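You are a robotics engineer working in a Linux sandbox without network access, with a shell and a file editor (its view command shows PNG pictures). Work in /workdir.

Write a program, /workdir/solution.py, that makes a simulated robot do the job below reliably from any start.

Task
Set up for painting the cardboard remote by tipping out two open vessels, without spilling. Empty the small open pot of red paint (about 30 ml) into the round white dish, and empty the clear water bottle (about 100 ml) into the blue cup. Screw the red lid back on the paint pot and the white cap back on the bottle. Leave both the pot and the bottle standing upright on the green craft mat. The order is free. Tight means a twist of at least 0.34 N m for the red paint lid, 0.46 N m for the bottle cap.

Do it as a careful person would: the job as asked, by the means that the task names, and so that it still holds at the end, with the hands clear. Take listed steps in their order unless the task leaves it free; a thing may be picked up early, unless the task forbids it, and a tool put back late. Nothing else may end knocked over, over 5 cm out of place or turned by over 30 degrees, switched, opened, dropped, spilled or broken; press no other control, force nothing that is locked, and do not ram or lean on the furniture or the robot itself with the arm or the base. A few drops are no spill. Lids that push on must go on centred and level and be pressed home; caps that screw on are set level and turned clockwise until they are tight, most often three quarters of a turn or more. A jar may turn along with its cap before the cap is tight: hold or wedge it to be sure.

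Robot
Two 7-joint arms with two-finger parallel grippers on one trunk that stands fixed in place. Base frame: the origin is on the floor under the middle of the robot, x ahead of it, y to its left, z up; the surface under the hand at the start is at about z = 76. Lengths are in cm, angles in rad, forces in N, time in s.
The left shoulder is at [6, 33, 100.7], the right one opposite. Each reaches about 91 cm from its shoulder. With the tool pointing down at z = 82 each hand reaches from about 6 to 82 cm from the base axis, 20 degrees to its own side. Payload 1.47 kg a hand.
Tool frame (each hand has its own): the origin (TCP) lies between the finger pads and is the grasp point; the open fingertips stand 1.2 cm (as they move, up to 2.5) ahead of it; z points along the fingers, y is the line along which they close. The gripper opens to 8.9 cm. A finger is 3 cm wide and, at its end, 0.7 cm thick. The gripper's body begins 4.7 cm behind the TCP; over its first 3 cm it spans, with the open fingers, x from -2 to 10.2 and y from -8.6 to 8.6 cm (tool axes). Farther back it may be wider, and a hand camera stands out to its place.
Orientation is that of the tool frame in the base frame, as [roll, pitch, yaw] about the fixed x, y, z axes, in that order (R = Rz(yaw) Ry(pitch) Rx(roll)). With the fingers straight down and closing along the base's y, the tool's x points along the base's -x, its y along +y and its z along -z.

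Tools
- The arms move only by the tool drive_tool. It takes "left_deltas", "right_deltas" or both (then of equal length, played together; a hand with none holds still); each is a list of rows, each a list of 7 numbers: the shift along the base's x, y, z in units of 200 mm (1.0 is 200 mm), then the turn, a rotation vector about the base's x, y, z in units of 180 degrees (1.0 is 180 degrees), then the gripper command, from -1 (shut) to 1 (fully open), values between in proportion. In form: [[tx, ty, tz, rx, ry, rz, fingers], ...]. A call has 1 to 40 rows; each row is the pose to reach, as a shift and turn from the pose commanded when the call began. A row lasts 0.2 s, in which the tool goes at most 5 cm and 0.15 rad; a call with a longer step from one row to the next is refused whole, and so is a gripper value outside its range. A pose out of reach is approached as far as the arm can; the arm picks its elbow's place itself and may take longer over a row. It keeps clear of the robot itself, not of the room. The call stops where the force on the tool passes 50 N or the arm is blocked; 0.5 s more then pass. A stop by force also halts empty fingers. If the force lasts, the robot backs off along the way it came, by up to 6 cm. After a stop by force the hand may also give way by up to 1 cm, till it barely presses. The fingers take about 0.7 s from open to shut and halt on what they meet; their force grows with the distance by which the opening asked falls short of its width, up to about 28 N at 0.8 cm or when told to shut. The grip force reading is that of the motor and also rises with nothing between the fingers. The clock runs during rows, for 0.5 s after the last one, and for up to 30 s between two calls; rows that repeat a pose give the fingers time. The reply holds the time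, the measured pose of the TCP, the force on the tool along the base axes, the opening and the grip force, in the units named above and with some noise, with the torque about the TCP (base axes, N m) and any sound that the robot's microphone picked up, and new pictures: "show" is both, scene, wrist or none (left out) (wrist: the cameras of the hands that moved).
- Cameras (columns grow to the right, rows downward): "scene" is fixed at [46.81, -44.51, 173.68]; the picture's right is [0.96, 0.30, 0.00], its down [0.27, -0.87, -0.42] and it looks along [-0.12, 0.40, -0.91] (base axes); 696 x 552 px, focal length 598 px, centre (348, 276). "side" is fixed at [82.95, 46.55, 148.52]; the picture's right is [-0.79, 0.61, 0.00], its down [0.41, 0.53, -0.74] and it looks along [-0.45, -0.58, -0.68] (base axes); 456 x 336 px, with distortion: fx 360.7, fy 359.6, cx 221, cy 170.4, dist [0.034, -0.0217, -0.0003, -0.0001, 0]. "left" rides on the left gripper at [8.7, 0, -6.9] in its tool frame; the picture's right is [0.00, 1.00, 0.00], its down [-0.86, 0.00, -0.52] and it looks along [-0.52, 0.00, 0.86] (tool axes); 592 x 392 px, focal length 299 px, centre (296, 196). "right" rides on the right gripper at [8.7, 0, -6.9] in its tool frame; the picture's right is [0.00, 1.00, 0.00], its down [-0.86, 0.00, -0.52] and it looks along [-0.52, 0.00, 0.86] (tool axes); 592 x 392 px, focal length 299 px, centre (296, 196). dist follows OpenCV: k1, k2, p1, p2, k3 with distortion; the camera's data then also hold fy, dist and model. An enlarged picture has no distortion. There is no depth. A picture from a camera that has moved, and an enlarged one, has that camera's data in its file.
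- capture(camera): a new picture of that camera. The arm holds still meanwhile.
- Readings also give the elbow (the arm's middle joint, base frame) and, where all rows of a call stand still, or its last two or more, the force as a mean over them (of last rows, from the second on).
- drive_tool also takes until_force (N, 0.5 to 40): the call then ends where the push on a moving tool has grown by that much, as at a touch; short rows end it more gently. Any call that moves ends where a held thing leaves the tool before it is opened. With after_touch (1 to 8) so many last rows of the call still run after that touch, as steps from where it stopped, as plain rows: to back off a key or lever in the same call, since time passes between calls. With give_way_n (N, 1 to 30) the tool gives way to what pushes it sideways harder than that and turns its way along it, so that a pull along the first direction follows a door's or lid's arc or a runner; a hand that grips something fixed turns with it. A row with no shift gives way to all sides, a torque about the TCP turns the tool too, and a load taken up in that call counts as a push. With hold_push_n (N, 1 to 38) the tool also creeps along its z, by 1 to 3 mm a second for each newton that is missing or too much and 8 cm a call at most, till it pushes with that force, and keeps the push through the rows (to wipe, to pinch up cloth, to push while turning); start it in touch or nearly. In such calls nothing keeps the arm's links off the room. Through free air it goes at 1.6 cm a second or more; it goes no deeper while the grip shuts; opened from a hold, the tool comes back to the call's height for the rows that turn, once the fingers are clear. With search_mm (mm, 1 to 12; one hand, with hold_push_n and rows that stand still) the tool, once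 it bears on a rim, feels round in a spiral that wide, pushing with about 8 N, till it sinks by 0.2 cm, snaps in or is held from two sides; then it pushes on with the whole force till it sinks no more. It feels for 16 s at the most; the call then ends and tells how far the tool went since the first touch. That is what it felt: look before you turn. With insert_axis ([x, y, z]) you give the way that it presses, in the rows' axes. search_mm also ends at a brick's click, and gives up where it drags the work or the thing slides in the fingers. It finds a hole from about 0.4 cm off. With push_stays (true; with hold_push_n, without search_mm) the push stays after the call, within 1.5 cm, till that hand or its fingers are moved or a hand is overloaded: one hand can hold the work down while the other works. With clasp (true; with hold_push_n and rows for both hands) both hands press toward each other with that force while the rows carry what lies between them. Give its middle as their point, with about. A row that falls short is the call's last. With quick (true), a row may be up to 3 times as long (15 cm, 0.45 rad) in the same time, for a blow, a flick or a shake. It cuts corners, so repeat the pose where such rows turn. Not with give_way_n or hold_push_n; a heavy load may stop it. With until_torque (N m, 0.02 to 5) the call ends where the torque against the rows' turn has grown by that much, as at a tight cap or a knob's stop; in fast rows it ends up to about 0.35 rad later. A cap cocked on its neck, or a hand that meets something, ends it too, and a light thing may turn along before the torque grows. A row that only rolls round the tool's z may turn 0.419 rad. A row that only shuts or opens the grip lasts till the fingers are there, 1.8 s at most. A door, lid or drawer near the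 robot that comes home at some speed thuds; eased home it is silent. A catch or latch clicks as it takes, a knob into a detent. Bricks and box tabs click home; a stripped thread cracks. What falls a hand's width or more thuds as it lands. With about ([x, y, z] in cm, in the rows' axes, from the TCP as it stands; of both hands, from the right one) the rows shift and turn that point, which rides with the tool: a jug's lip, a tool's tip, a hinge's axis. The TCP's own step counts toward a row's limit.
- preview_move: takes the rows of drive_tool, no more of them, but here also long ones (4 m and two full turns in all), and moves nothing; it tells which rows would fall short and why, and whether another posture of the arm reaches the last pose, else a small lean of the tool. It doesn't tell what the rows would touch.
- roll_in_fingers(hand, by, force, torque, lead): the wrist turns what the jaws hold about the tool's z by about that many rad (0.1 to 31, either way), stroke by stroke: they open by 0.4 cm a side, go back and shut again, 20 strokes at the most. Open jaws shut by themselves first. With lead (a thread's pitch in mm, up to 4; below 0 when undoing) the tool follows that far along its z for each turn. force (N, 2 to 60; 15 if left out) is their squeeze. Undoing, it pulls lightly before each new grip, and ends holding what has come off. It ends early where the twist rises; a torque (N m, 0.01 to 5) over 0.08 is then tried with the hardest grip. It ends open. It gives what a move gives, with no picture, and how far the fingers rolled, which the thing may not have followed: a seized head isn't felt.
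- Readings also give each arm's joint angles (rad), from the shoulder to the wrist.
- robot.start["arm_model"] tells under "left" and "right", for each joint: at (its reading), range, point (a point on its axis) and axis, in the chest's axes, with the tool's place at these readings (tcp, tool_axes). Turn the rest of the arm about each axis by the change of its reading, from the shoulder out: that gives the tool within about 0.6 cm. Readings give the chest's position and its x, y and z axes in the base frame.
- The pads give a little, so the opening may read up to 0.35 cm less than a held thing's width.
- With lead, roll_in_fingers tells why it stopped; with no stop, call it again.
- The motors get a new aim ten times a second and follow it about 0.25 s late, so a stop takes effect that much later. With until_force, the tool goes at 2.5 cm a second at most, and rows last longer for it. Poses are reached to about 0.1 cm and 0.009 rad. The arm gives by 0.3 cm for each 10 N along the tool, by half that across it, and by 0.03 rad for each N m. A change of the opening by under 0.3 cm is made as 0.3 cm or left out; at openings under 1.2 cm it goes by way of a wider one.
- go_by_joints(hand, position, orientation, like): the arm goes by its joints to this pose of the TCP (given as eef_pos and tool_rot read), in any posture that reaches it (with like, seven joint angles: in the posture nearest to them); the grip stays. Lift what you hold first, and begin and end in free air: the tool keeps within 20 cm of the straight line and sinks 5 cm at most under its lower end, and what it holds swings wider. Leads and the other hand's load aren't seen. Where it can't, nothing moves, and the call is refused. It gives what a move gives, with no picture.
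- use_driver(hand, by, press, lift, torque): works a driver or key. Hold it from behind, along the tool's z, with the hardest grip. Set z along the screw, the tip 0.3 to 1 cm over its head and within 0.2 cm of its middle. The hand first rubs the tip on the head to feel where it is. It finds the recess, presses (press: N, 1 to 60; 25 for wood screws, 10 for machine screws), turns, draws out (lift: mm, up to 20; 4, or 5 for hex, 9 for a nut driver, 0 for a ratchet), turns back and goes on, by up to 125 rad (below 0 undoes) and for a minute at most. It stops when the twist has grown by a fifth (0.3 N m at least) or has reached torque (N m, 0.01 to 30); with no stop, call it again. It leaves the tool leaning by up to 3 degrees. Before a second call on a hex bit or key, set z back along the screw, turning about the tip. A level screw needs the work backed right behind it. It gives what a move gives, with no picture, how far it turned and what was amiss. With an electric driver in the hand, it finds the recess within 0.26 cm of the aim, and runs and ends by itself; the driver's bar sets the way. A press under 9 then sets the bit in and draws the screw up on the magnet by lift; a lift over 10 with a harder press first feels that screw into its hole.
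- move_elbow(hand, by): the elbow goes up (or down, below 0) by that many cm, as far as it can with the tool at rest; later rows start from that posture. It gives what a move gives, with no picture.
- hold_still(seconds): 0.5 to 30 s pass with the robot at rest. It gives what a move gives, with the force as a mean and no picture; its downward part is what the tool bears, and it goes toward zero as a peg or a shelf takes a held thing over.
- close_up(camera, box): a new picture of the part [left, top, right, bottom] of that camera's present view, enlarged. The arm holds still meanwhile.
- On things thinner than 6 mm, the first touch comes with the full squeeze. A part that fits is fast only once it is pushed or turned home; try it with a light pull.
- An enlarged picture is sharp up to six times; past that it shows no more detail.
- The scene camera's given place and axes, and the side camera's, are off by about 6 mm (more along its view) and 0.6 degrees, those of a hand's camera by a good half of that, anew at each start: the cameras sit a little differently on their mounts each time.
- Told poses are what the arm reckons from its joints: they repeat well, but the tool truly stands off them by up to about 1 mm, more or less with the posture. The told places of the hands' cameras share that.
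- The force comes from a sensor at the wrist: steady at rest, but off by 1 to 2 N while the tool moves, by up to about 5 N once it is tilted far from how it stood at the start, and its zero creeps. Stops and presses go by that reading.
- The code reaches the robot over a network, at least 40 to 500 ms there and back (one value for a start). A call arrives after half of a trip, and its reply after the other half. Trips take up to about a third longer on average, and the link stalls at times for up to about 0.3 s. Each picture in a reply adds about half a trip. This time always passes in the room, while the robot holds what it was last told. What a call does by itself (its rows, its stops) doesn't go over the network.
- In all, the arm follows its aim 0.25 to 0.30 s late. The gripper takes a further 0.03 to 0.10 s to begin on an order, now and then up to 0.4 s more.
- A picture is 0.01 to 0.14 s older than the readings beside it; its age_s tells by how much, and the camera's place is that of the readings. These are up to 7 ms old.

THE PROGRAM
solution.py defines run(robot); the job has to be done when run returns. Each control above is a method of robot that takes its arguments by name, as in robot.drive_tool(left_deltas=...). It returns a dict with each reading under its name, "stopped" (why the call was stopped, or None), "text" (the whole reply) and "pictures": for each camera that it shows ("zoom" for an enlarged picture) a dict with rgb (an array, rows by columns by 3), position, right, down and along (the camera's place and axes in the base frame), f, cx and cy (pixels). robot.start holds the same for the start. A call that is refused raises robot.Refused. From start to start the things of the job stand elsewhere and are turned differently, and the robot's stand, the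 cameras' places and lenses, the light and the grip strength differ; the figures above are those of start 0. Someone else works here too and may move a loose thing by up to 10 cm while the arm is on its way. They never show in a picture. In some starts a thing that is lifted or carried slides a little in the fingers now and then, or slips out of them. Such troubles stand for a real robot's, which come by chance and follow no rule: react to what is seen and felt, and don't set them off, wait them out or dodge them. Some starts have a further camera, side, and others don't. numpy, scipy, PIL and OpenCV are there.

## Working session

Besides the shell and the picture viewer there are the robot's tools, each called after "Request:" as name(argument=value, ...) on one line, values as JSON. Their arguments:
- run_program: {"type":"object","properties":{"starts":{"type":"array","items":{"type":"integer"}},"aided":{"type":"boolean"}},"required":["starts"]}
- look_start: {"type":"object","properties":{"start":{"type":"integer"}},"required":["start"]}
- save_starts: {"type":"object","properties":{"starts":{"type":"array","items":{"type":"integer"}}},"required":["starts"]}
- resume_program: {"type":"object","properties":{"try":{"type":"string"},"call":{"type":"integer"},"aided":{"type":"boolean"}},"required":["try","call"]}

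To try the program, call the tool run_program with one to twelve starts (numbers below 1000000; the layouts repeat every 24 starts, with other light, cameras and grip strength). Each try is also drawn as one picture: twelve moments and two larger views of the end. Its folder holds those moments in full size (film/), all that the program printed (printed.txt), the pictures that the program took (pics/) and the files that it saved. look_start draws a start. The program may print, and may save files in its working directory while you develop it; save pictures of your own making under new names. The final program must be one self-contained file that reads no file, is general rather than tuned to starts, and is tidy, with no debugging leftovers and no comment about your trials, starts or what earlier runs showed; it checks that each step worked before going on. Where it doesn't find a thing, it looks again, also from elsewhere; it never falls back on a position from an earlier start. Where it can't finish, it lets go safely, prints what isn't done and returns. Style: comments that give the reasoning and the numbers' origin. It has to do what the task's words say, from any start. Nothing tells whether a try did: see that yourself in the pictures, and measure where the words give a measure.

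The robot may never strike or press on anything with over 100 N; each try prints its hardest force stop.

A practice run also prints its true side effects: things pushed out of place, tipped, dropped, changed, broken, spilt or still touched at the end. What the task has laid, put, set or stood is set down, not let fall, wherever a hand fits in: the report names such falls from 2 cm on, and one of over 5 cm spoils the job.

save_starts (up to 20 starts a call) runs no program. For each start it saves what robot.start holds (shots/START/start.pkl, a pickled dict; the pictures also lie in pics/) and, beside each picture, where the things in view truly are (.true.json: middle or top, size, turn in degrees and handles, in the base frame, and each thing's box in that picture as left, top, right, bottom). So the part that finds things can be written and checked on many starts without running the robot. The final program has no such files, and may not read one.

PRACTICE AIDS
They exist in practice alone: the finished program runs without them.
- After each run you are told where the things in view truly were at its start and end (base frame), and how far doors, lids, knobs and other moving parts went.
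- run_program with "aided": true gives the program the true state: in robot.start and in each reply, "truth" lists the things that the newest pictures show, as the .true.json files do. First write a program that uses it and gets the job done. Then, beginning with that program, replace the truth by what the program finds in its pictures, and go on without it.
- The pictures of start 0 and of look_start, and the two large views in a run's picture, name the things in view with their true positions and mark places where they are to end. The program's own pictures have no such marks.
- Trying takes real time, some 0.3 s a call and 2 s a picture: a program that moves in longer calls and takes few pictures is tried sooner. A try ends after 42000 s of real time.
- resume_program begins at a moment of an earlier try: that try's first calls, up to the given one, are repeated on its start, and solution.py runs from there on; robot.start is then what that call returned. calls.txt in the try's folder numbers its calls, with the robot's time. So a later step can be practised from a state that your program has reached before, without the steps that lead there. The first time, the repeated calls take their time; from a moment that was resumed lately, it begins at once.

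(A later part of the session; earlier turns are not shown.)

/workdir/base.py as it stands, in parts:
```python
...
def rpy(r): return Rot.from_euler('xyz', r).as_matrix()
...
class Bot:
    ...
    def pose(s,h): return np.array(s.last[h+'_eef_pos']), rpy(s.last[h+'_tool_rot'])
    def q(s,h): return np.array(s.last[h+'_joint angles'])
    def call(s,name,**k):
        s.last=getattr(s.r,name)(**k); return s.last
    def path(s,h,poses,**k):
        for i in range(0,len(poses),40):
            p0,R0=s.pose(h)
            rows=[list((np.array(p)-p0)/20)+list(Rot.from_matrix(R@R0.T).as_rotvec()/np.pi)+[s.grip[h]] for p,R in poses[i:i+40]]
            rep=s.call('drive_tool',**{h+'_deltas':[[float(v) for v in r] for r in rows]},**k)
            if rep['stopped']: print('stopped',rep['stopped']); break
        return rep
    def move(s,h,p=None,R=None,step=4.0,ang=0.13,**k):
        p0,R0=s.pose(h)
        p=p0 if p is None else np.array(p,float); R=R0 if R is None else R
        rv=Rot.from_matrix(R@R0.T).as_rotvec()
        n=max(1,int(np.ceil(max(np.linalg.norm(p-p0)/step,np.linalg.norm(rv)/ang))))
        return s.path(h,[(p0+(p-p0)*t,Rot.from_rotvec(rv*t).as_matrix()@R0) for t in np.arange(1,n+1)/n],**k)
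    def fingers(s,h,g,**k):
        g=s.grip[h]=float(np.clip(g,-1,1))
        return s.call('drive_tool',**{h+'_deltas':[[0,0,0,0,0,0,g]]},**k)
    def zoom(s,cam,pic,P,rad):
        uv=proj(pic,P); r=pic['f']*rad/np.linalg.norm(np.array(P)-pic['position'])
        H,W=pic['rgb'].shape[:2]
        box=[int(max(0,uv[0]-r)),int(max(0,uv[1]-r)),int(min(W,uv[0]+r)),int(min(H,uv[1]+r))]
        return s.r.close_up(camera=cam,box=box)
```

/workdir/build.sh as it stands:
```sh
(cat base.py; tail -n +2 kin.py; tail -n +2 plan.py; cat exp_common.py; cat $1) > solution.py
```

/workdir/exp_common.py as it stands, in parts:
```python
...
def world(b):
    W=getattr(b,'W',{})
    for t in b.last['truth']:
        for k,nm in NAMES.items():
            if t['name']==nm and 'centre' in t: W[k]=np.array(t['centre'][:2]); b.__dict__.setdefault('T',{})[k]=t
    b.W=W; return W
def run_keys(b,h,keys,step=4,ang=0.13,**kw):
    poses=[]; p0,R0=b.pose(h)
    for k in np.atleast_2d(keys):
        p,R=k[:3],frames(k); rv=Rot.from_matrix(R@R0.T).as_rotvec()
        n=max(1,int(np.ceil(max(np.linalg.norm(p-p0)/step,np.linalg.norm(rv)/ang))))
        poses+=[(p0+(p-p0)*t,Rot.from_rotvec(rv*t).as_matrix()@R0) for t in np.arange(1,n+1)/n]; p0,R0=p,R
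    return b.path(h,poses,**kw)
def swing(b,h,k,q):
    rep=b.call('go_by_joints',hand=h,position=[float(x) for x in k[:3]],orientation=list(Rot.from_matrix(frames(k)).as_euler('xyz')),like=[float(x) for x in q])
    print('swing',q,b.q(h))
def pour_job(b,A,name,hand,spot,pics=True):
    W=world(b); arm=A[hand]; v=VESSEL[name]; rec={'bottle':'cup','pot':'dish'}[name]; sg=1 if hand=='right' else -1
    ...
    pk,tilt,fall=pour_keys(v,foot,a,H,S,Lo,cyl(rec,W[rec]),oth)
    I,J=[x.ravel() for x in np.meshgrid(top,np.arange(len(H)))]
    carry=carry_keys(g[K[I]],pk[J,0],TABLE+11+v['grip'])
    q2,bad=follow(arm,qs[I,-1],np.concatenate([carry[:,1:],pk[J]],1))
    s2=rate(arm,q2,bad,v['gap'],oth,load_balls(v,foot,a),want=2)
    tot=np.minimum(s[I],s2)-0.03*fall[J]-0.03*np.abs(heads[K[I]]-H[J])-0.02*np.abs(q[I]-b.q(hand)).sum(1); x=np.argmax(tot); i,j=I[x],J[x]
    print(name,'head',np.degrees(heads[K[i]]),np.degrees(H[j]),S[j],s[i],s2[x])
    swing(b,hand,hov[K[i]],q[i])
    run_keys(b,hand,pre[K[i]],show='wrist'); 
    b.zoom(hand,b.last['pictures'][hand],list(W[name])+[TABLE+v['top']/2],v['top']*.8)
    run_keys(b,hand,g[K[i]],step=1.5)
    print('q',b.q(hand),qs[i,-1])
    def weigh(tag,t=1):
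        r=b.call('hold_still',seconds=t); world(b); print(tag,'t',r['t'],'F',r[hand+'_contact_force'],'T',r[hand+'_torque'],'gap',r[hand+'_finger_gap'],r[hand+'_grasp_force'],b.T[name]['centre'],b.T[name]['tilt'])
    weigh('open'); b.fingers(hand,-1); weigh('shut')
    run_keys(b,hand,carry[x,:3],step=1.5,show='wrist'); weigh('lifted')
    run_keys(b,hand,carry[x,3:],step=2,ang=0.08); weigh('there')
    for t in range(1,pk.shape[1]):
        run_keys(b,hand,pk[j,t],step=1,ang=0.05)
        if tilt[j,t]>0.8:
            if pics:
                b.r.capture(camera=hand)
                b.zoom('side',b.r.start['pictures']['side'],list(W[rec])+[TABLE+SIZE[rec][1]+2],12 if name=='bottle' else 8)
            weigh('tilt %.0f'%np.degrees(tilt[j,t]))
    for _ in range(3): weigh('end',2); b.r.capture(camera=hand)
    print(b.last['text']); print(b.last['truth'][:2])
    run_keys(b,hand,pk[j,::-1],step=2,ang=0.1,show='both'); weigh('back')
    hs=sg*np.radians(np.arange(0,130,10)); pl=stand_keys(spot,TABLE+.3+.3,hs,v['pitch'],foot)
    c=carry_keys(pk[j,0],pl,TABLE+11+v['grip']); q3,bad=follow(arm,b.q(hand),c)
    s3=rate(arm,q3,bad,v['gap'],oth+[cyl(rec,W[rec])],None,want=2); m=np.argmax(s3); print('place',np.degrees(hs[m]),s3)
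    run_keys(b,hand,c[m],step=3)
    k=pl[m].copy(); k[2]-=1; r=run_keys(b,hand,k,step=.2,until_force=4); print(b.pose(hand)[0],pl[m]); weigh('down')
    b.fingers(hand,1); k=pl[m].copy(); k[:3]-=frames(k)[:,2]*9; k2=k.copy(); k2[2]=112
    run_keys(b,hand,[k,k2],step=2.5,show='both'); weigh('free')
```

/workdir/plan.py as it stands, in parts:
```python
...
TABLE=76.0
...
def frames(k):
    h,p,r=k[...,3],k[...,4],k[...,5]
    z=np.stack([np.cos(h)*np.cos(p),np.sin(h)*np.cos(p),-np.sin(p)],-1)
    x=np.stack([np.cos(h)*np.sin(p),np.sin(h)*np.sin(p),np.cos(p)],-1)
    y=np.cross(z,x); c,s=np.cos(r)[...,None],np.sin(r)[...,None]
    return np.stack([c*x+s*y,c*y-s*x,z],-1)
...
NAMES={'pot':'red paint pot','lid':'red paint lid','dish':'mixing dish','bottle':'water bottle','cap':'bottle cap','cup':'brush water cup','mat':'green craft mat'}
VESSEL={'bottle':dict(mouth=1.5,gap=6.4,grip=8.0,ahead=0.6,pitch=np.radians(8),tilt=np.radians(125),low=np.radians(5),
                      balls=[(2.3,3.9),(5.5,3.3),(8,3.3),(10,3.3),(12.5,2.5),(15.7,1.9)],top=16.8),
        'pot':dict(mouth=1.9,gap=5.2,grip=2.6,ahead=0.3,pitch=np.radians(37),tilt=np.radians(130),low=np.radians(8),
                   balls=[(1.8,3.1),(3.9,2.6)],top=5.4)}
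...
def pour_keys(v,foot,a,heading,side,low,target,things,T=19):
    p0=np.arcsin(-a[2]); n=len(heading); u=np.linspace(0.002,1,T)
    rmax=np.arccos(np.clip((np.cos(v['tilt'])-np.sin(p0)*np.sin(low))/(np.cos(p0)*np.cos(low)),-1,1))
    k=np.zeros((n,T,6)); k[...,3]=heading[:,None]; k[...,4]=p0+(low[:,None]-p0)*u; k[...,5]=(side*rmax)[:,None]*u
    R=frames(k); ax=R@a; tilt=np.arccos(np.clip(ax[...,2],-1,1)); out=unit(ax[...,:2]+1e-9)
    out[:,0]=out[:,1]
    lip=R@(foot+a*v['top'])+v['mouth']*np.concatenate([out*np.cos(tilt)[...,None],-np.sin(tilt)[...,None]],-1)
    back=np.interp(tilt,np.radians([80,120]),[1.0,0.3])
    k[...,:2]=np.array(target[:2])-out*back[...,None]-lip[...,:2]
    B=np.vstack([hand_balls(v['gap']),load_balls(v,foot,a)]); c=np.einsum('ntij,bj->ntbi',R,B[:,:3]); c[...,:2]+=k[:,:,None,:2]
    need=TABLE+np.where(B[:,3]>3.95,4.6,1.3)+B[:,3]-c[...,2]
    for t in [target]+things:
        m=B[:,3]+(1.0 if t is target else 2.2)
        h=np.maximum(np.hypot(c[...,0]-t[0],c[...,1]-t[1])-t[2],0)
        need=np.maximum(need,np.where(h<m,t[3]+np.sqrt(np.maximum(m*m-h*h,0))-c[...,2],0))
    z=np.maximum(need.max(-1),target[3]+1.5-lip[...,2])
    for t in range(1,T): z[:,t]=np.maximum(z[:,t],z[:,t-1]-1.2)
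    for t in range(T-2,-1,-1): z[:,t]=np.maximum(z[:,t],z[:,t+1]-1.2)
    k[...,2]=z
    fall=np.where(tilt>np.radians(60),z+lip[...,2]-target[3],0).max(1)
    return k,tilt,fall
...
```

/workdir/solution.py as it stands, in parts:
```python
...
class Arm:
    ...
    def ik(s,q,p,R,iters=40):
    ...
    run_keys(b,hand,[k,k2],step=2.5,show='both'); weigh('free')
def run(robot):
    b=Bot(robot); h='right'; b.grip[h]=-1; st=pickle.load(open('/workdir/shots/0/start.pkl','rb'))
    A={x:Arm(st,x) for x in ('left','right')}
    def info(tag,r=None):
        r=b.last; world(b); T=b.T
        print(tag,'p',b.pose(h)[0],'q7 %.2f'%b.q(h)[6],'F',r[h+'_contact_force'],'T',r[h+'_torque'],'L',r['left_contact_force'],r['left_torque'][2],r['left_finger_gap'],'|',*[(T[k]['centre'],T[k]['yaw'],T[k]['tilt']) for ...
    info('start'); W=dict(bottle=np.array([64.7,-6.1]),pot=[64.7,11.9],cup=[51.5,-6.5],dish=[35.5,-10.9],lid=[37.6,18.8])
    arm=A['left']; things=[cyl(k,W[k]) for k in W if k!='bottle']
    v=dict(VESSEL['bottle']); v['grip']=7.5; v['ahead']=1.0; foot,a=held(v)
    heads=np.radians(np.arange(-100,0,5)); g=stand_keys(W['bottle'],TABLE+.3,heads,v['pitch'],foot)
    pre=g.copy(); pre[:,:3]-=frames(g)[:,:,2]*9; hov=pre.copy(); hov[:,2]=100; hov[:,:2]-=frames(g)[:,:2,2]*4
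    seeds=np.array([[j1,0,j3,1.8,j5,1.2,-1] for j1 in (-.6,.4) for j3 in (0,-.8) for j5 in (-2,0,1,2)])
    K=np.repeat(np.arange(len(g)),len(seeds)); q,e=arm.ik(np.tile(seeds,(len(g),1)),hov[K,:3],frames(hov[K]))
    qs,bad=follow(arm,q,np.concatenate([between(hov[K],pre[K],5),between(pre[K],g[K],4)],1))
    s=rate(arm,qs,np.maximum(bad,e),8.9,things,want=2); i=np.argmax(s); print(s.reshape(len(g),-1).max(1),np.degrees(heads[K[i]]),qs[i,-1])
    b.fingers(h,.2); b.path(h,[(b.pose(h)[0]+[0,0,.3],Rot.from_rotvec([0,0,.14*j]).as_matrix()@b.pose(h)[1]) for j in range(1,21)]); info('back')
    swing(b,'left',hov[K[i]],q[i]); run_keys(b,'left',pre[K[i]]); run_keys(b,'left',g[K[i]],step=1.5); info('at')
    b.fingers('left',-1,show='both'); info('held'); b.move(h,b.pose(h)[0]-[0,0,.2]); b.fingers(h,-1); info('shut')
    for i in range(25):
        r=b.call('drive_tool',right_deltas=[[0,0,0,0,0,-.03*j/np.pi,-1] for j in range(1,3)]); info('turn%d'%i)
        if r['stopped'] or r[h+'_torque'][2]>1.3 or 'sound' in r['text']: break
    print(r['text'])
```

```bash
cd /workdir
python3 - <<'E'
s=open('plan.py').read()
s=s.replace("""    rmax=np.arccos(np.clip((np.cos(v['tilt'])-np.sin(p0)*np.sin(low))/(np.cos(p0)*np.cos(low)),-1,1))
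    k=np.zeros((n,T,6)); k[...,3]=heading[:,None]; k[...,4]=p0+(low[:,None]-p0)*u; k[...,5]=(side*rmax)[:,None]*u
""","""    th=v['tilt']*u; be=v['beta']; f=np.array([np.sin(p0),0,np.cos(p0)])
    up=np.cos(th)[:,None]*a-np.sin(th)[:,None]*(np.cos(be)*f+np.sin(be)*np.array([0,1,0]))
    k=np.zeros((n,T,6)); k[...,3]=heading[:,None]; k[...,4]=np.arcsin(-up[:,2]); k[...,5]=side[:,None]*np.arctan2(-up[:,1],up[:,0])
""").replace("low=np.radians(5),","low=0,beta=np.radians(76),").replace("low=np.radians(8),","low=0,beta=np.radians(40),").replace("tilt=np.radians(130)","tilt=np.radians(125)").replace("[1.0,0.3]","[1.6,0.6] if v['gap']>6 else [0.6,0.0]")
open('plan.py','w').write(s)
s=open('exp_common.py').read()
a=s.index("    for t in range(1,pk.shape[1]):"); e=s.index("    run_keys(b,hand,pk[j,::-1]")
s=s[:a]+"""    t0=np.searchsorted(tilt[j],np.radians(72 if name=='bottle' else 50))
    run_keys(b,hand,pk[j,1:t0],step=1.5,ang=0.08); run_keys(b,hand,pk[j,t0:],step=1,ang=0.016 if name=='bottle' else 0.03); weigh('end',3); b.r.capture(camera=hand); b.r.capture(camera='scene')
"""+s[e:]
s=s.replace(",show='wrist'","").replace(",show='both'","").replace("    b.zoom(hand,b.last['pictures'][hand],list(W[name])+[TABLE+v['top']/2],v['top']*.8)\n","")
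s=s.replace("; print(tag,'t',r['t']","; 0 and print(tag,'t',r['t']").replace("print('place',np.degrees(hs[m]),s3)","print('place',np.degrees(hs[m]),s3[m])").replace("    print('swing',q,b.q(h))\n","    if np.abs(q-b.q(h)).max()>.2: print('swing',q,b.q(h))\n").replace("    print('q',b.q(hand),qs[i,-1])\n","").replace("print(b.pose(hand)[0],pl[m]); ","")
s+='''
class Spy:
    def __init__(s,r):
        s.r=r; s.start=r.start; s.Refused=r.Refused; s.prev={}; s.n=0; s.note(r.start,'start')
    def note(s,rep,name):
        for t in rep['truth']:
            k=[k for k in NAMES if NAMES[k]==t['name'] and 'centre' in t]
            if not k: continue
            k=k[0]; c=np.array(t['centre']); st=('world',c,t['tilt'])
            for h in ('left','right'):
                p,R=np.array(rep[h+'_eef_pos']),rpy(rep[h+'_tool_rot'])
                if rep[h+'_grasp_force']>10 and np.linalg.norm(c-p)<4: st=(h,R.T@(c-p),t['tilt'])
            o=s.prev.get(k)
            if o is None or o[0]!=st[0] or np.linalg.norm(o[1]-st[1])>.25:
                if o is not None: print('  #%d t%.0f'%(s.n,rep['t']),k,o[0],o[1],'->',st[0],st[1],'tilt',st[2],'| L',np.round(rep['left_eef_pos']),'R',np.round(rep['right_eef_pos']))
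                s.prev[k]=st
    def __getattr__(s,name):
        def f(**k):
            rep=getattr(s.r,name)(**k); s.n+=1
            if 'left_eef_pos' in rep: s.note(rep,name)
            if rep['stopped'] and 'as was asked' not in rep['stopped']: print('  #%d STOP'%s.n,rep['stopped'])
            for l in rep['text'].splitlines():
                if 'sound' in l or 'hear' in l: print('  #%d'%s.n,l)
            return rep
        return f
'''
open('exp_common.py','w').write(s)
s=open('base.py').read().replace("print('stopped',rep['stopped']); break","break"); open('base.py','w').write(s)
E
cat > e5.py <<'E'
def fetch(b,A,h,name,gap,z):
    sg=1 if h=='left' else -1
    k=np.array([40,sg*30,112,np.pi,np.pi/2,0]); q,e=A[h].ik([0.2,0,0,1.7,0,1.5,-2.7],k[:3],frames(k)); swing(b,h,k,q[0])
    b.call('capture',camera='scene') if 0 else None
    b.move(h,None,show='both'); W=world(b); b.fingers(h,(gap+1.8)/8.89*2-1)
    b.move(h,list(W[name])+[104]); b.move(h,list(W[name])+[90],show='wrist'); W=world(b); b.move(h,list(W[name])+[90]); b.move(h,list(W[name])+[z],step=2); b.fingers(h,-1)
    p=b.pose(h)[0]
    for d in ([0,0,3],[0,0,10],[0,0,22],[-5,0,22],[0,-sg*8,22],[0,0,22],[0,0,3],[0,0,0.05]): b.move(h,p+d,step=2)
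    b.fingers(h,(gap+1.8)/8.89*2-1); b.move(h,p+[0,0,34]); b.fingers(h,1); b.move(h,[38,sg*38,114],show='scene')
def run(robot):
    robot=Spy(robot)
    b=Bot(robot); A={h:Arm(robot.start,h) for h in ('left','right')}; W=world(b)
    b.move('left',[38,36,114]); b.move('right',[45,-25,114],show='both'); world(b); b.move('right',[40,-30,114]); world(b)
    if 'mat' not in W: W['mat']=W['lid']+[32,-15]
    fetch(b,A,'right','cap',3.8,78.6); fetch(b,A,'left','lid',4.7,78.5)
    pour_job(b,A,'bottle','right',W['mat']+[-5,-9])
    b.move('right',[40,-35,114])
    pour_job(b,A,'pot','left',W['mat']+[-5,9])
E
sh build.sh e5.py; sed -i 's/^def run(robot):/def run(robot):\n    import sys; sys.stdout=open("log.txt","w",buffering=1)/' solution.py
```

```text
(no output)
```

Request:
run_program(starts=[1,2,3,5,9,10], aided=true)

```text
start 1: the program ran to its end; ended at 216 s after 93 calls; force stops 0; side effects: none; picture: runs/013_start1/film.png
truly, at the start (base frame, cm): red paint pot middle [50.7, -3.0, 78.7], turned -67.0 degrees; mixing dish middle [49.7, 27.8, 77.5], turned 11.0 degrees; green craft mat top [70.3, 0.2, 76.3], turned -93.0 degrees; water bottle middle [42.4, -26.3, 84.4], turned -148.0 degrees; brush water cup middle [35.1, 5.0, 80.3], turned -88.0 degrees; red paint lid middle [38.6, 16.7, 76.6], turned -93.0 degrees
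truly, at the end (base frame, cm): red paint pot middle [65.3, 9.1, 79.0], turned -37.0 degrees; mixing dish middle [49.7, 27.8, 77.5], turned 11.0 degrees; green craft mat top [70.3, 0.2, 76.3], turned -93.0 degrees; water bottle middle [65.3, -8.6, 84.7], turned 173.0 degrees; brush water cup middle [35.1, 5.0, 80.3], turned -88.0 degrees; card offcut middle [65.5, 21.8, 76.5], turned 37.0 degrees; card offcut middle [69.6, 21.4, 76.5], turned -23.0 degrees; scrap tray middle [68.9, 23.8, 77.5], turned -93.0 degrees; card offcut middle [64.6, 26.0, 76.5], turned -68.0 degrees; card offcut middle [67.8, 25.0, 76.5], turned -113.0 degrees; card offcut middle [72.7, 23.1, 76.5], turned 122.0 degrees; card offcut middle [71.2, 26.1, 76.5], turned 7.0 degrees; green craft mat middle [70.3, 0.2, 76.1], turned -94.0 degrees; sanding block middle [83.4, 24.1, 77.5], turned -88.0 degrees; red paint lid middle [38.5, 16.7, 76.6], turned -93.0 degrees; pencil middle [84.6, 5.6, 76.4], turned -91.0 degrees

start 2: the program ran to its end; ended at 236 s after 93 calls; force stops 0; side effects: none; picture: runs/013_start2/film.png
truly, at the start (base frame, cm): red paint pot middle [32.7, 28.3, 78.7], turned -124.0 degrees; mixing dish middle [41.5, -3.1, 77.5], turned 92.0 degrees; green craft mat top [69.9, 6.5, 76.3], turned -84.0 degrees; water bottle middle [45.8, -28.2, 84.4], turned 165.0 degrees; brush water cup middle [47.7, -13.9, 80.3], turned -44.0 degrees; bottle cap middle [63.0, -19.3, 76.8], turned -84.0 degrees; red paint lid middle [36.1, 18.2, 76.6], turned -84.0 degrees
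truly, at the end (base frame, cm): red paint pot middle [64.9, 15.4, 79.0], turned -105.0 degrees; mixing dish middle [41.5, -3.1, 77.5], turned 92.0 degrees; green craft mat top [69.9, 6.5, 76.3], turned -84.0 degrees; water bottle middle [64.9, -2.4, 84.7], turned 145.0 degrees; brush water cup middle [47.7, -13.9, 80.3], turned -44.0 degrees; card offcut middle [62.0, 27.2, 76.5], turned 46.0 degrees; scrap tray middle [65.1, 29.7, 77.5], turned -84.0 degrees; card offcut middle [66.1, 27.4, 76.5], turned -14.0 degrees; card offcut middle [63.8, 30.7, 76.5], turned -104.0 degrees; card offcut middle [60.5, 31.2, 76.5], turned -59.0 degrees; card offcut middle [68.9, 29.6, 76.5], turned 131.0 degrees; card offcut middle [67.0, 32.3, 76.5], turned 16.0 degrees; sanding block middle [79.4, 32.1, 77.5], turned -79.0 degrees; green craft mat middle [69.9, 6.5, 76.1], turned -86.0 degrees; pencil middle [83.3, 13.9, 76.4], turned -82.0 degrees; red paint lid middle [36.1, 18.2, 76.6], turned -84.0 degrees

start 3: the program ran to its end; ended at 232 s after 93 calls; force stops 0; side effects: none; picture: runs/013_start3/film.png
truly, at the start (base frame, cm): red paint pot middle [40.0, 40.6, 78.7], turned -138.0 degrees; mixing dish middle [42.5, 28.5, 77.5], turned 17.0 degrees; green craft mat top [65.5, 7.9, 76.3], turned -79.0 degrees; water bottle middle [51.7, -18.7, 84.4], turned 78.0 degrees; brush water cup middle [38.6, -8.3, 80.3], turned 41.0 degrees; red paint lid middle [34.1, 25.6, 76.6], turned -84.0 degrees; card offcut middle [60.1, 34.5, 76.5], turned 46.0 degrees; card offcut middle [58.6, 38.5, 76.5], turned -59.0 degrees; scrap tray middle [63.1, 36.9, 77.5], turned -84.0 degrees; card offcut middle [64.2, 34.6, 76.5], turned -14.0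 degrees; card offcut middle [61.8, 38.0, 76.5], turned -104.0 degrees; green craft mat middle [65.5, 7.9, 76.1], turned -80.0 degrees; card offcut middle [65.1, 39.5, 76.5], turned 16.0 degrees
truly, at the end (base frame, cm): red paint pot middle [60.6, 16.8, 79.0], turned -138.0 degrees; mixing dish middle [42.5, 28.5, 77.5], turned 17.0 degrees; green craft mat top [65.5, 7.9, 76.3], turned -79.0 degrees; water bottle middle [60.5, -1.1, 84.7], turned 118.0 degrees; brush water cup middle [38.6, -8.3, 80.3], turned 41.0 degrees; card offcut middle [60.1, 34.5, 76.5], turned 46.0 degrees; card offcut middle [64.2, 34.6, 76.5], turned -14.0 degrees; scrap tray middle [63.1, 36.9, 77.5], turned -84.0 degrees; card offcut middle [58.6, 38.5, 76.5], turned -59.0 degrees; card offcut middle [61.8, 38.0, 76.5], turned -104.0 degrees; card offcut middle [67.0, 36.8, 76.5], turned 131.0 degrees; card offcut middle [65.1, 39.5, 76.5], turned 16.0 degrees; green craft mat middle [65.5, 7.9, 76.1], turned -80.0 degrees; white-faced panel middle [41.9, -54.1, 76.1], turned -84.0 degrees; red paint lid middle [34.1, 25.7, 76.6], turned -84.0 degrees; sanding block middle [77.5, 39.3, 77.5], turned -79.0 degrees

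start 5: the program ran to its end; ended at 233 s after 93 calls; force stops 0; side effects: none; picture: runs/013_start5/film.png
truly, at the start (base frame, cm): red paint pot middle [42.5, 31.4, 78.7], turned -60.0 degrees; mixing dish middle [49.3, 19.1, 77.5], turned -26.0 degrees; green craft mat top [68.9, 11.1, 76.3], turned -84.0 degrees; water bottle middle [45.2, -35.5, 84.4], turned 158.0 degrees; brush water cup middle [44.8, 3.5, 80.3], turned 133.0 degrees; red paint lid middle [34.9, 22.4, 76.6], turned -84.0 degrees; bottle cap middle [62.2, -14.8, 76.8], turned -84.0 degrees; card offcut middle [60.8, 31.7, 76.5], turned 46.0 degrees; card offcut middle [59.2, 35.7, 76.5], turned -59.0 degrees; card offcut middle [62.5, 35.2, 76.5], turned -104.0 degrees; scrap tray middle [63.8, 34.2, 77.5], turned -84.0 degrees; card offcut middle [64.9, 31.9, 76.5], turned -14.0 degrees; card offcut middle [65.7, 36.8, 76.5], turned 16.0 degrees; card offcut middle [67.6, 34.1, 76.5], turned 131.0 degrees; green craft mat middle [68.9, 11.1, 76.1], turned -85.0 degrees; open glue tube middle [65.6, -40.0, 76.3], turned 165.0 degrees
truly, at the end (base frame, cm): red paint pot middle [63.8, 20.0, 79.0], turned -51.0 degrees; mixing dish middle [49.3, 19.1, 77.5], turned -26.0 degrees; green craft mat top [68.9, 11.1, 76.3], turned -84.0 degrees; water bottle middle [63.9, 2.2, 84.7], turned 149.0 degrees; brush water cup middle [44.8, 3.5, 80.3], turned 133.0 degrees; card offcut middle [60.8, 31.7, 76.5], turned 46.0 degrees; scrap tray middle [63.8, 34.2, 77.5], turned -84.0 degrees; card offcut middle [64.9, 31.9, 76.5], turned -14.0 degrees; card offcut middle [62.5, 35.2, 76.5], turned -104.0 degrees; card offcut middle [59.2, 35.7, 76.5], turned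 -59.0 degrees; card offcut middle [67.6, 34.1, 76.5], turned 131.0 degrees; card offcut middle [65.7, 36.8, 76.5], turned 16.0 degrees; sanding block middle [78.1, 36.8, 77.5], turned -79.0 degrees; green craft mat middle [68.9, 11.1, 76.1], turned -85.0 degrees; pencil middle [82.2, 18.6, 76.4], turned -82.0 degrees; white-faced panel middle [43.8, -57.1, 76.1], turned -84.0 degrees

start 9: the program ran to its end; ended at 208 s after 93 calls; force stops 0; side effects: none; picture: runs/013_start9/film.png
truly, at the start (base frame, cm): red paint pot middle [31.7, 31.8, 78.7], turned 70.0 degrees; mixing dish middle [48.5, 28.6, 77.5], turned 38.0 degrees; green craft mat top [68.3, 9.0, 76.3], turned -84.0 degrees; water bottle middle [36.4, -13.0, 84.4], turned 157.0 degrees; brush water cup middle [48.2, -1.9, 80.3], turned -25.0 degrees; red paint lid middle [34.3, 20.3, 76.6], turned -84.0 degrees; card offcut middle [60.2, 29.6, 76.5], turned 46.0 degrees; card offcut middle [58.6, 33.6, 76.5], turned -59.0 degrees; card offcut middle [61.9, 33.1, 76.5], turned -104.0 degrees; scrap tray middle [63.2, 32.1, 77.5], turned -84.0 degrees; bottle cap middle [61.6, -16.9, 76.8], turned -84.0 degrees; card offcut middle [64.3, 29.8, 76.5], turned -14.0 degrees; card offcut middle [65.1, 34.7, 76.5], turned 16.0 degrees; card offcut middle [67.1, 32.0, 76.5], turned 131.0 degrees; green craft mat middle [68.3, 9.0, 76.1], turned -85.0 degrees
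truly, at the end (base frame, cm): red paint pot middle [63.3, 18.1, 79.0], turned 74.0 degrees; mixing dish middle [48.5, 28.6, 77.5], turned 38.0 degrees; green craft mat top [68.3, 9.0, 76.3], turned -84.0 degrees; water bottle middle [63.3, 0.2, 84.7], turned 103.0 degrees; brush water cup middle [48.2, -1.9, 80.3], turned -25.0 degrees; scrap tray middle [63.2, 32.1, 77.5], turned -84.0 degrees; card offcut middle [65.1, 34.7, 76.5], turned 16.0 degrees; card offcut middle [58.6, 33.6, 76.5], turned -59.0 degrees; sanding block middle [77.5, 34.7, 77.5], turned -79.0 degrees; green craft mat middle [68.3, 9.0, 76.1], turned -85.0 degrees; pencil middle [81.6, 16.5, 76.4], turned -82.0 degrees; ruler middle [85.5, 12.9, 76.1], turned -85.0 degrees

start 10: the program ran to its end; ended at 210 s after 93 calls; force stops 0; side effects: none; picture: runs/013_start10/film.png
truly, at the start (base frame, cm): red paint pot middle [47.3, 26.5, 78.7], turned 20.0 degrees; mixing dish middle [49.0, 4.3, 77.5], turned -90.0 degrees; green craft mat top [66.4, 0.7, 76.3], turned -95.0 degrees; water bottle middle [33.7, -16.6, 84.4], turned 145.0 degrees; brush water cup middle [38.1, 2.3, 80.3], turned 7.0 degrees; red paint lid middle [35.3, 18.5, 76.6], turned -95.0 degrees; bottle cap middle [54.8, -23.4, 76.8], turned -95.0 degrees
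truly, at the end (base frame, cm): red paint pot middle [61.4, 9.8, 79.0], turned 23.0 degrees; mixing dish middle [49.0, 4.3, 77.5], turned -90.0 degrees; green craft mat top [66.4, 0.7, 76.3], turned -95.0 degrees; water bottle middle [61.4, -8.3, 84.7], turned 103.0 degrees; brush water cup middle [38.1, 2.3, 80.3], turned 7.0 degrees; card offcut middle [62.5, 22.6, 76.5], turned 35.0 degrees; card offcut middle [66.5, 21.9, 76.5], turned -25.0 degrees; scrap tray middle [66.0, 24.4, 77.5], turned -95.0 degrees; card offcut middle [61.7, 26.7, 76.5], turned -70.0 degrees; card offcut middle [64.9, 25.7, 76.5], turned -115.0 degrees; card offcut middle [69.7, 23.5, 76.5], turned 120.0 degrees; card offcut middle [68.4, 26.6, 76.5], turned 5.0 degrees; green craft mat middle [66.4, 0.7, 76.1], turned -96.0 degrees; sanding block middle [80.5, 24.1, 77.5], turned -90.0 degrees; open glue tube middle [53.2, -48.7, 76.3], turned 154.0 degrees; pencil middle [80.9, 5.5, 76.4], turned -93.0 degrees
```

```bash
cd /workdir && ls && for s in 1 2 3 5 9 10; do echo "== $s"; cat runs/013_start$s/log.txt | head -60; done
```

```text
an.py
base.py
build.sh
e1.py
e2.py
e3.py
e4.py
e5.py
exp_common.py
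grid.py
kin.py
mont.py
ortho.py
ov.py
pics
plan.py
runs
shots
solution.py
start0
study.py
tab.py
tmp
== 1
  #11 t17 cap world [ 59.7 -24.3  76.8] -> right [-0.05  0.04  1.78] tilt 0 | L [ 38.  36. 114.] R [ 60. -24.  79.]
  #20 t31 cap right [-0.05  0.04  1.78] -> world [ 59.7 -24.2  76.8] tilt 0 | L [ 38.  36. 114.] R [ 60. -24.  79.]
  #31 t49 lid world [38.6 16.7 76.6] -> left [-0.08 -0.04  1.85] tilt 0 | L [39. 17. 78.] R [ 38. -38. 114.]
  #40 t64 lid left [-0.08 -0.04  1.85] -> world [38.5 16.7 76.6] tilt 0 | L [38. 17. 79.] R [ 38. -38. 114.]
bottle head 110.0 115.0 1 0.995969445727955 0.9880383658366294
  #48 t81 bottle world [ 42.4 -26.3  84.4] -> right [ 0.46 -0.04  0.71] tilt 0 | L [ 38.  38. 114.] R [ 43. -27.  84.]
place 70.0 0.9991048566050265
  #65 t136 bottle right [ 0.46 -0.04  0.71] -> world [65.3 -8.6 84.7] tilt 0 | L [ 38.  38. 114.] R [65. -9. 84.]
pot head -100.0 -100.0 -1 0.980319199289454 0.9886801272390081
  #73 t156 pot world [50.7 -3.  78.7] -> left [0.04 0.03 0.27] tilt 0 | L [51. -3. 79.] R [ 40. -35. 114.]
place -70.0 0.9990980979087065
  #91 t210 pot left [0.04 0.03 0.27] -> world [65.3  9.1 79. ] tilt 0 | L [65.  9. 79.] R [ 40. -35. 114.]
== 2
  #11 t22 cap world [ 63.  -19.3  76.8] -> right [-0.01  0.    1.81] tilt 0 | L [ 38.  36. 114.] R [ 63. -19.  79.]
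  #20 t38 cap right [-0.01  0.    1.81] -> world [ 63.  -19.3  76.8] tilt 0 | L [ 38.  36. 114.] R [ 63. -19.  79.]
  #31 t58 lid world [36.1 18.2 76.6] -> left [-0.05 -0.01  1.88] tilt 0 | L [36. 18. 78.] R [ 38. -38. 114.]
  #40 t73 lid left [-0.05 -0.01  1.88] -> world [36.1 18.2 76.6] tilt 0 | L [36. 18. 78.] R [ 38. -38. 114.]
bottle head 90.0 85.0 1 0.986049508147661 0.9881291703106632
  #48 t92 bottle world [ 45.8 -28.2  84.4] -> right [0.37 0.06 0.69] tilt 0 | L [ 38.  38. 114.] R [ 46. -29.  84.]
place 70.0 0.9990714153818201
  #65 t147 bottle right [0.37 0.06 0.69] -> world [64.9 -2.4 84.7] tilt 0 | L [ 38.  38. 114.] R [65. -3. 84.]
pot head -90.0 -85.0 -1 0.8560600359283403 0.9365443024227461
  #73 t169 pot world [32.7 28.3 78.7] -> left [0.07 0.06 0.32] tilt 0 | L [33. 29. 79.] R [ 40. -35. 114.]
place -70.0 0.9989016514316787
  #91 t230 pot left [0.07 0.06 0.32] -> world [64.9 15.4 79. ] tilt 0 | L [65. 16. 79.] R [ 40. -35. 114.]
== 3
  #11 t19 cap world [ 60.9 -12.   76.8] -> right [-0.03  0.02  1.79] tilt 0 | L [ 38.  36. 114.] R [ 61. -12.  79.]
  #20 t36 cap right [-0.03  0.02  1.79] -> world [ 60.9 -12.1  76.8] tilt 0 | L [ 38.  36. 114.] R [ 61. -12.  79.]
  #31 t57 lid world [34.1 25.6 76.6] -> left [-0.05 -0.01  1.83] tilt 0 | L [34. 26. 78.] R [ 38. -38. 114.]
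  #40 t72 lid left [-0.05 -0.01  1.83] -> world [34.1 25.7 76.6] tilt 0 | L [34. 26. 78.] R [ 38. -38. 114.]
bottle head 80.0 100.0 1 0.993198378101526 0.987171864844081
  #48 t92 bottle world [ 51.7 -18.7  84.4] -> right [ 0.42 -0.03  0.66] tilt 0 | L [ 38.  38. 114.] R [ 52. -19.  84.]
place 119.99999999999999 0.9727456272750712
  #65 t148 bottle right [ 0.42 -0.03  0.66] -> world [60.5 -1.1 84.7] tilt 0 | L [ 38.  38. 114.] R [61. -2. 84.]
pot head -70.0 -70.0 -1 0.9803192709087654 0.9836732875771679
  #73 t169 pot world [40.  40.6 78.7] -> left [ 0.17 -0.13  0.28] tilt 0 | L [40. 41. 79.] R [ 40. -35. 114.]
  #82 t203 pot left [ 0.17 -0.13  0.28] -> left [0.14 0.13 0.28] tilt 125 | L [42. 28. 85.] R [ 40. -35. 114.]
place -70.0 0.9988676556204167
  #90 t225 pot left [0.14 0.13 0.28] -> left [ 0.23 -0.16  0.28] tilt 0 | L [60. 17. 79.] R [ 40. -35. 114.]
  #91 t226 pot left [ 0.23 -0.16  0.28] -> world [60.6 16.8 79. ] tilt 0 | L [60. 17. 79.] R [ 40. -35. 114.]
== 5
  #11 t22 cap world [ 62.2 -14.8  76.8] -> right [ 0.01 -0.06  1.78] tilt 0 | L [ 38.  36. 114.] R [ 62. -15.  79.]
  #20 t38 cap right [ 0.01 -0.06  1.78] -> world [ 62.2 -14.7  76.8] tilt 0 | L [ 38.  36. 114.] R [ 62. -15.  79.]
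  #31 t58 lid world [34.9 22.4 76.6] -> left [-0.06 -0.01  1.87] tilt 0 | L [35. 22. 78.] R [ 38. -38. 114.]
  #40 t74 lid left [-0.06 -0.01  1.87] -> world [35.  22.4 76.6] tilt 0 | L [35. 22. 79.] R [ 38. -38. 114.]
bottle head 90.0 85.0 1 0.992736921335539 0.9884973723412931
  #48 t93 bottle world [ 45.2 -35.5  84.4] -> right [ 0.41 -0.06  0.73] tilt 0 | L [ 38.  38. 114.] R [ 45. -36.  84.]
place 80.0 0.9990266833931087
  #65 t150 bottle right [ 0.41 -0.06  0.73] -> world [63.9  2.2 84.7] tilt 0 | L [ 38.  38. 114.] R [64.  1. 84.]
pot head -80.0 -85.0 -1 0.9803192809773194 0.980585301246046
  #73 t171 pot world [42.5 31.4 78.7] -> left [0.08 0.01 0.28] tilt 0 | L [42. 32. 79.] R [ 40. -35. 114.]
place -70.0 0.9991233527985312
  #91 t228 pot left [0.08 0.01 0.28] -> world [63.8 20.  79. ] tilt 0 | L [64. 20. 79.] R [ 40. -35. 114.]
== 9
  #11 t16 cap world [ 61.6 -16.9  76.8] -> right [-0.01 -0.    1.76] tilt 0 | L [ 38.  36. 114.] R [ 62. -17.  79.]
  #19 t29 cap right [-0.01 -0.    1.76] -> world [ 61.6 -16.9  76.8] tilt 0 | L [ 38.  36. 114.] R [ 62. -17.  79.]
  #31 t48 lid world [34.3 20.3 76.6] -> left [-0.09 -0.01  1.9 ] tilt 0 | L [34. 20. 78.] R [ 38. -38. 114.]
  #40 t61 lid left [-0.09 -0.01  1.9 ] -> world [34.3 20.3 76.6] tilt 0 | L [34. 20. 79.] R [ 38. -38. 114.]
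bottle head 130.0 130.0 1 0.9961671856788041 0.9865956019828545
  #48 t79 bottle world [ 36.4 -13.   84.4] -> right [0.38 0.02 0.66] tilt 0 | L [ 38.  38. 114.] R [ 37. -13.  84.]
place 80.0 0.9990669234141673
  #65 t130 bottle right [0.38 0.02 0.66] -> world [63.2  0.1 84.7] tilt 0 | L [ 38.  38. 114.] R [63. -1. 84.]
pot head -90.0 -85.0 -1 0.9796267928069806 0.9447478762604017
  #73 t150 pot world [31.7 31.8 78.7] -> left [ 0.02 -0.07  0.29] tilt 0 | L [32. 32. 79.] R [ 40. -35. 114.]
place -90.0 0.9987551237772146
  #91 t203 pot left [ 0.02 -0.07  0.29] -> world [63.3 18.1 79. ] tilt 0 | L [63. 18. 79.] R [ 40. -35. 114.]
== 10
  #11 t17 cap world [ 54.8 -23.4  76.8] -> right [-0.04 -0.02  1.82] tilt 0 | L [ 38.  36. 114.] R [ 55. -23.  79.]
  #18 t30 cap right [-0.04 -0.02  1.82] -> world [ 54.5 -14.   77. ] tilt 174 | L [ 38.  36. 114.] R [ 55. -23.  84.]
  #18 STOP stopped in row 9 (right hand): the held thing left the tool; the commanded pose is now the measured one
  #31 t49 lid world [35.3 18.5 76.6] -> left [-0.05 -0.04  1.88] tilt 0 | L [35. 19. 78.] R [ 38. -38. 114.]
  #40 t63 lid left [-0.05 -0.04  1.88] -> world [35.3 18.6 76.6] tilt 0 | L [35. 19. 79.] R [ 38. -38. 114.]
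bottle head 140.0 145.0 1 0.9921495548811121 0.9857830516986225
  #48 t80 bottle world [ 33.7 -16.6  84.4] -> right [ 0.25 -0.04  0.61] tilt 0 | L [ 38.  38. 114.] R [ 34. -17.  84.]
  #55 t104 bottle right [ 0.25 -0.04  0.61] -> right [0.19 0.08 0.37] tilt 104 | L [ 38.  38. 114.] R [32. -4. 90.]
place 90.0 0.9990139430527755
  #65 t131 bottle right [0.19 0.08 0.37] -> world [61.3 -8.4 84.7] tilt 1 | L [ 38.  38. 114.] R [61. -9. 85.]
pot head -80.0 -70.0 -1 0.9803192641315306 0.9631294235898269
  #73 t150 pot world [47.3 26.5 78.7] -> left [-0.04 -0.01  0.28] tilt 0 | L [47. 27. 79.] R [ 40. -35. 114.]
place -80.0 0.9991124265610096
  #91 t204 pot left [-0.04 -0.01  0.28] -> world [61.4  9.8 79. ] tilt 0 | L [61. 10. 79.] R [ 40. -35. 114.]
```

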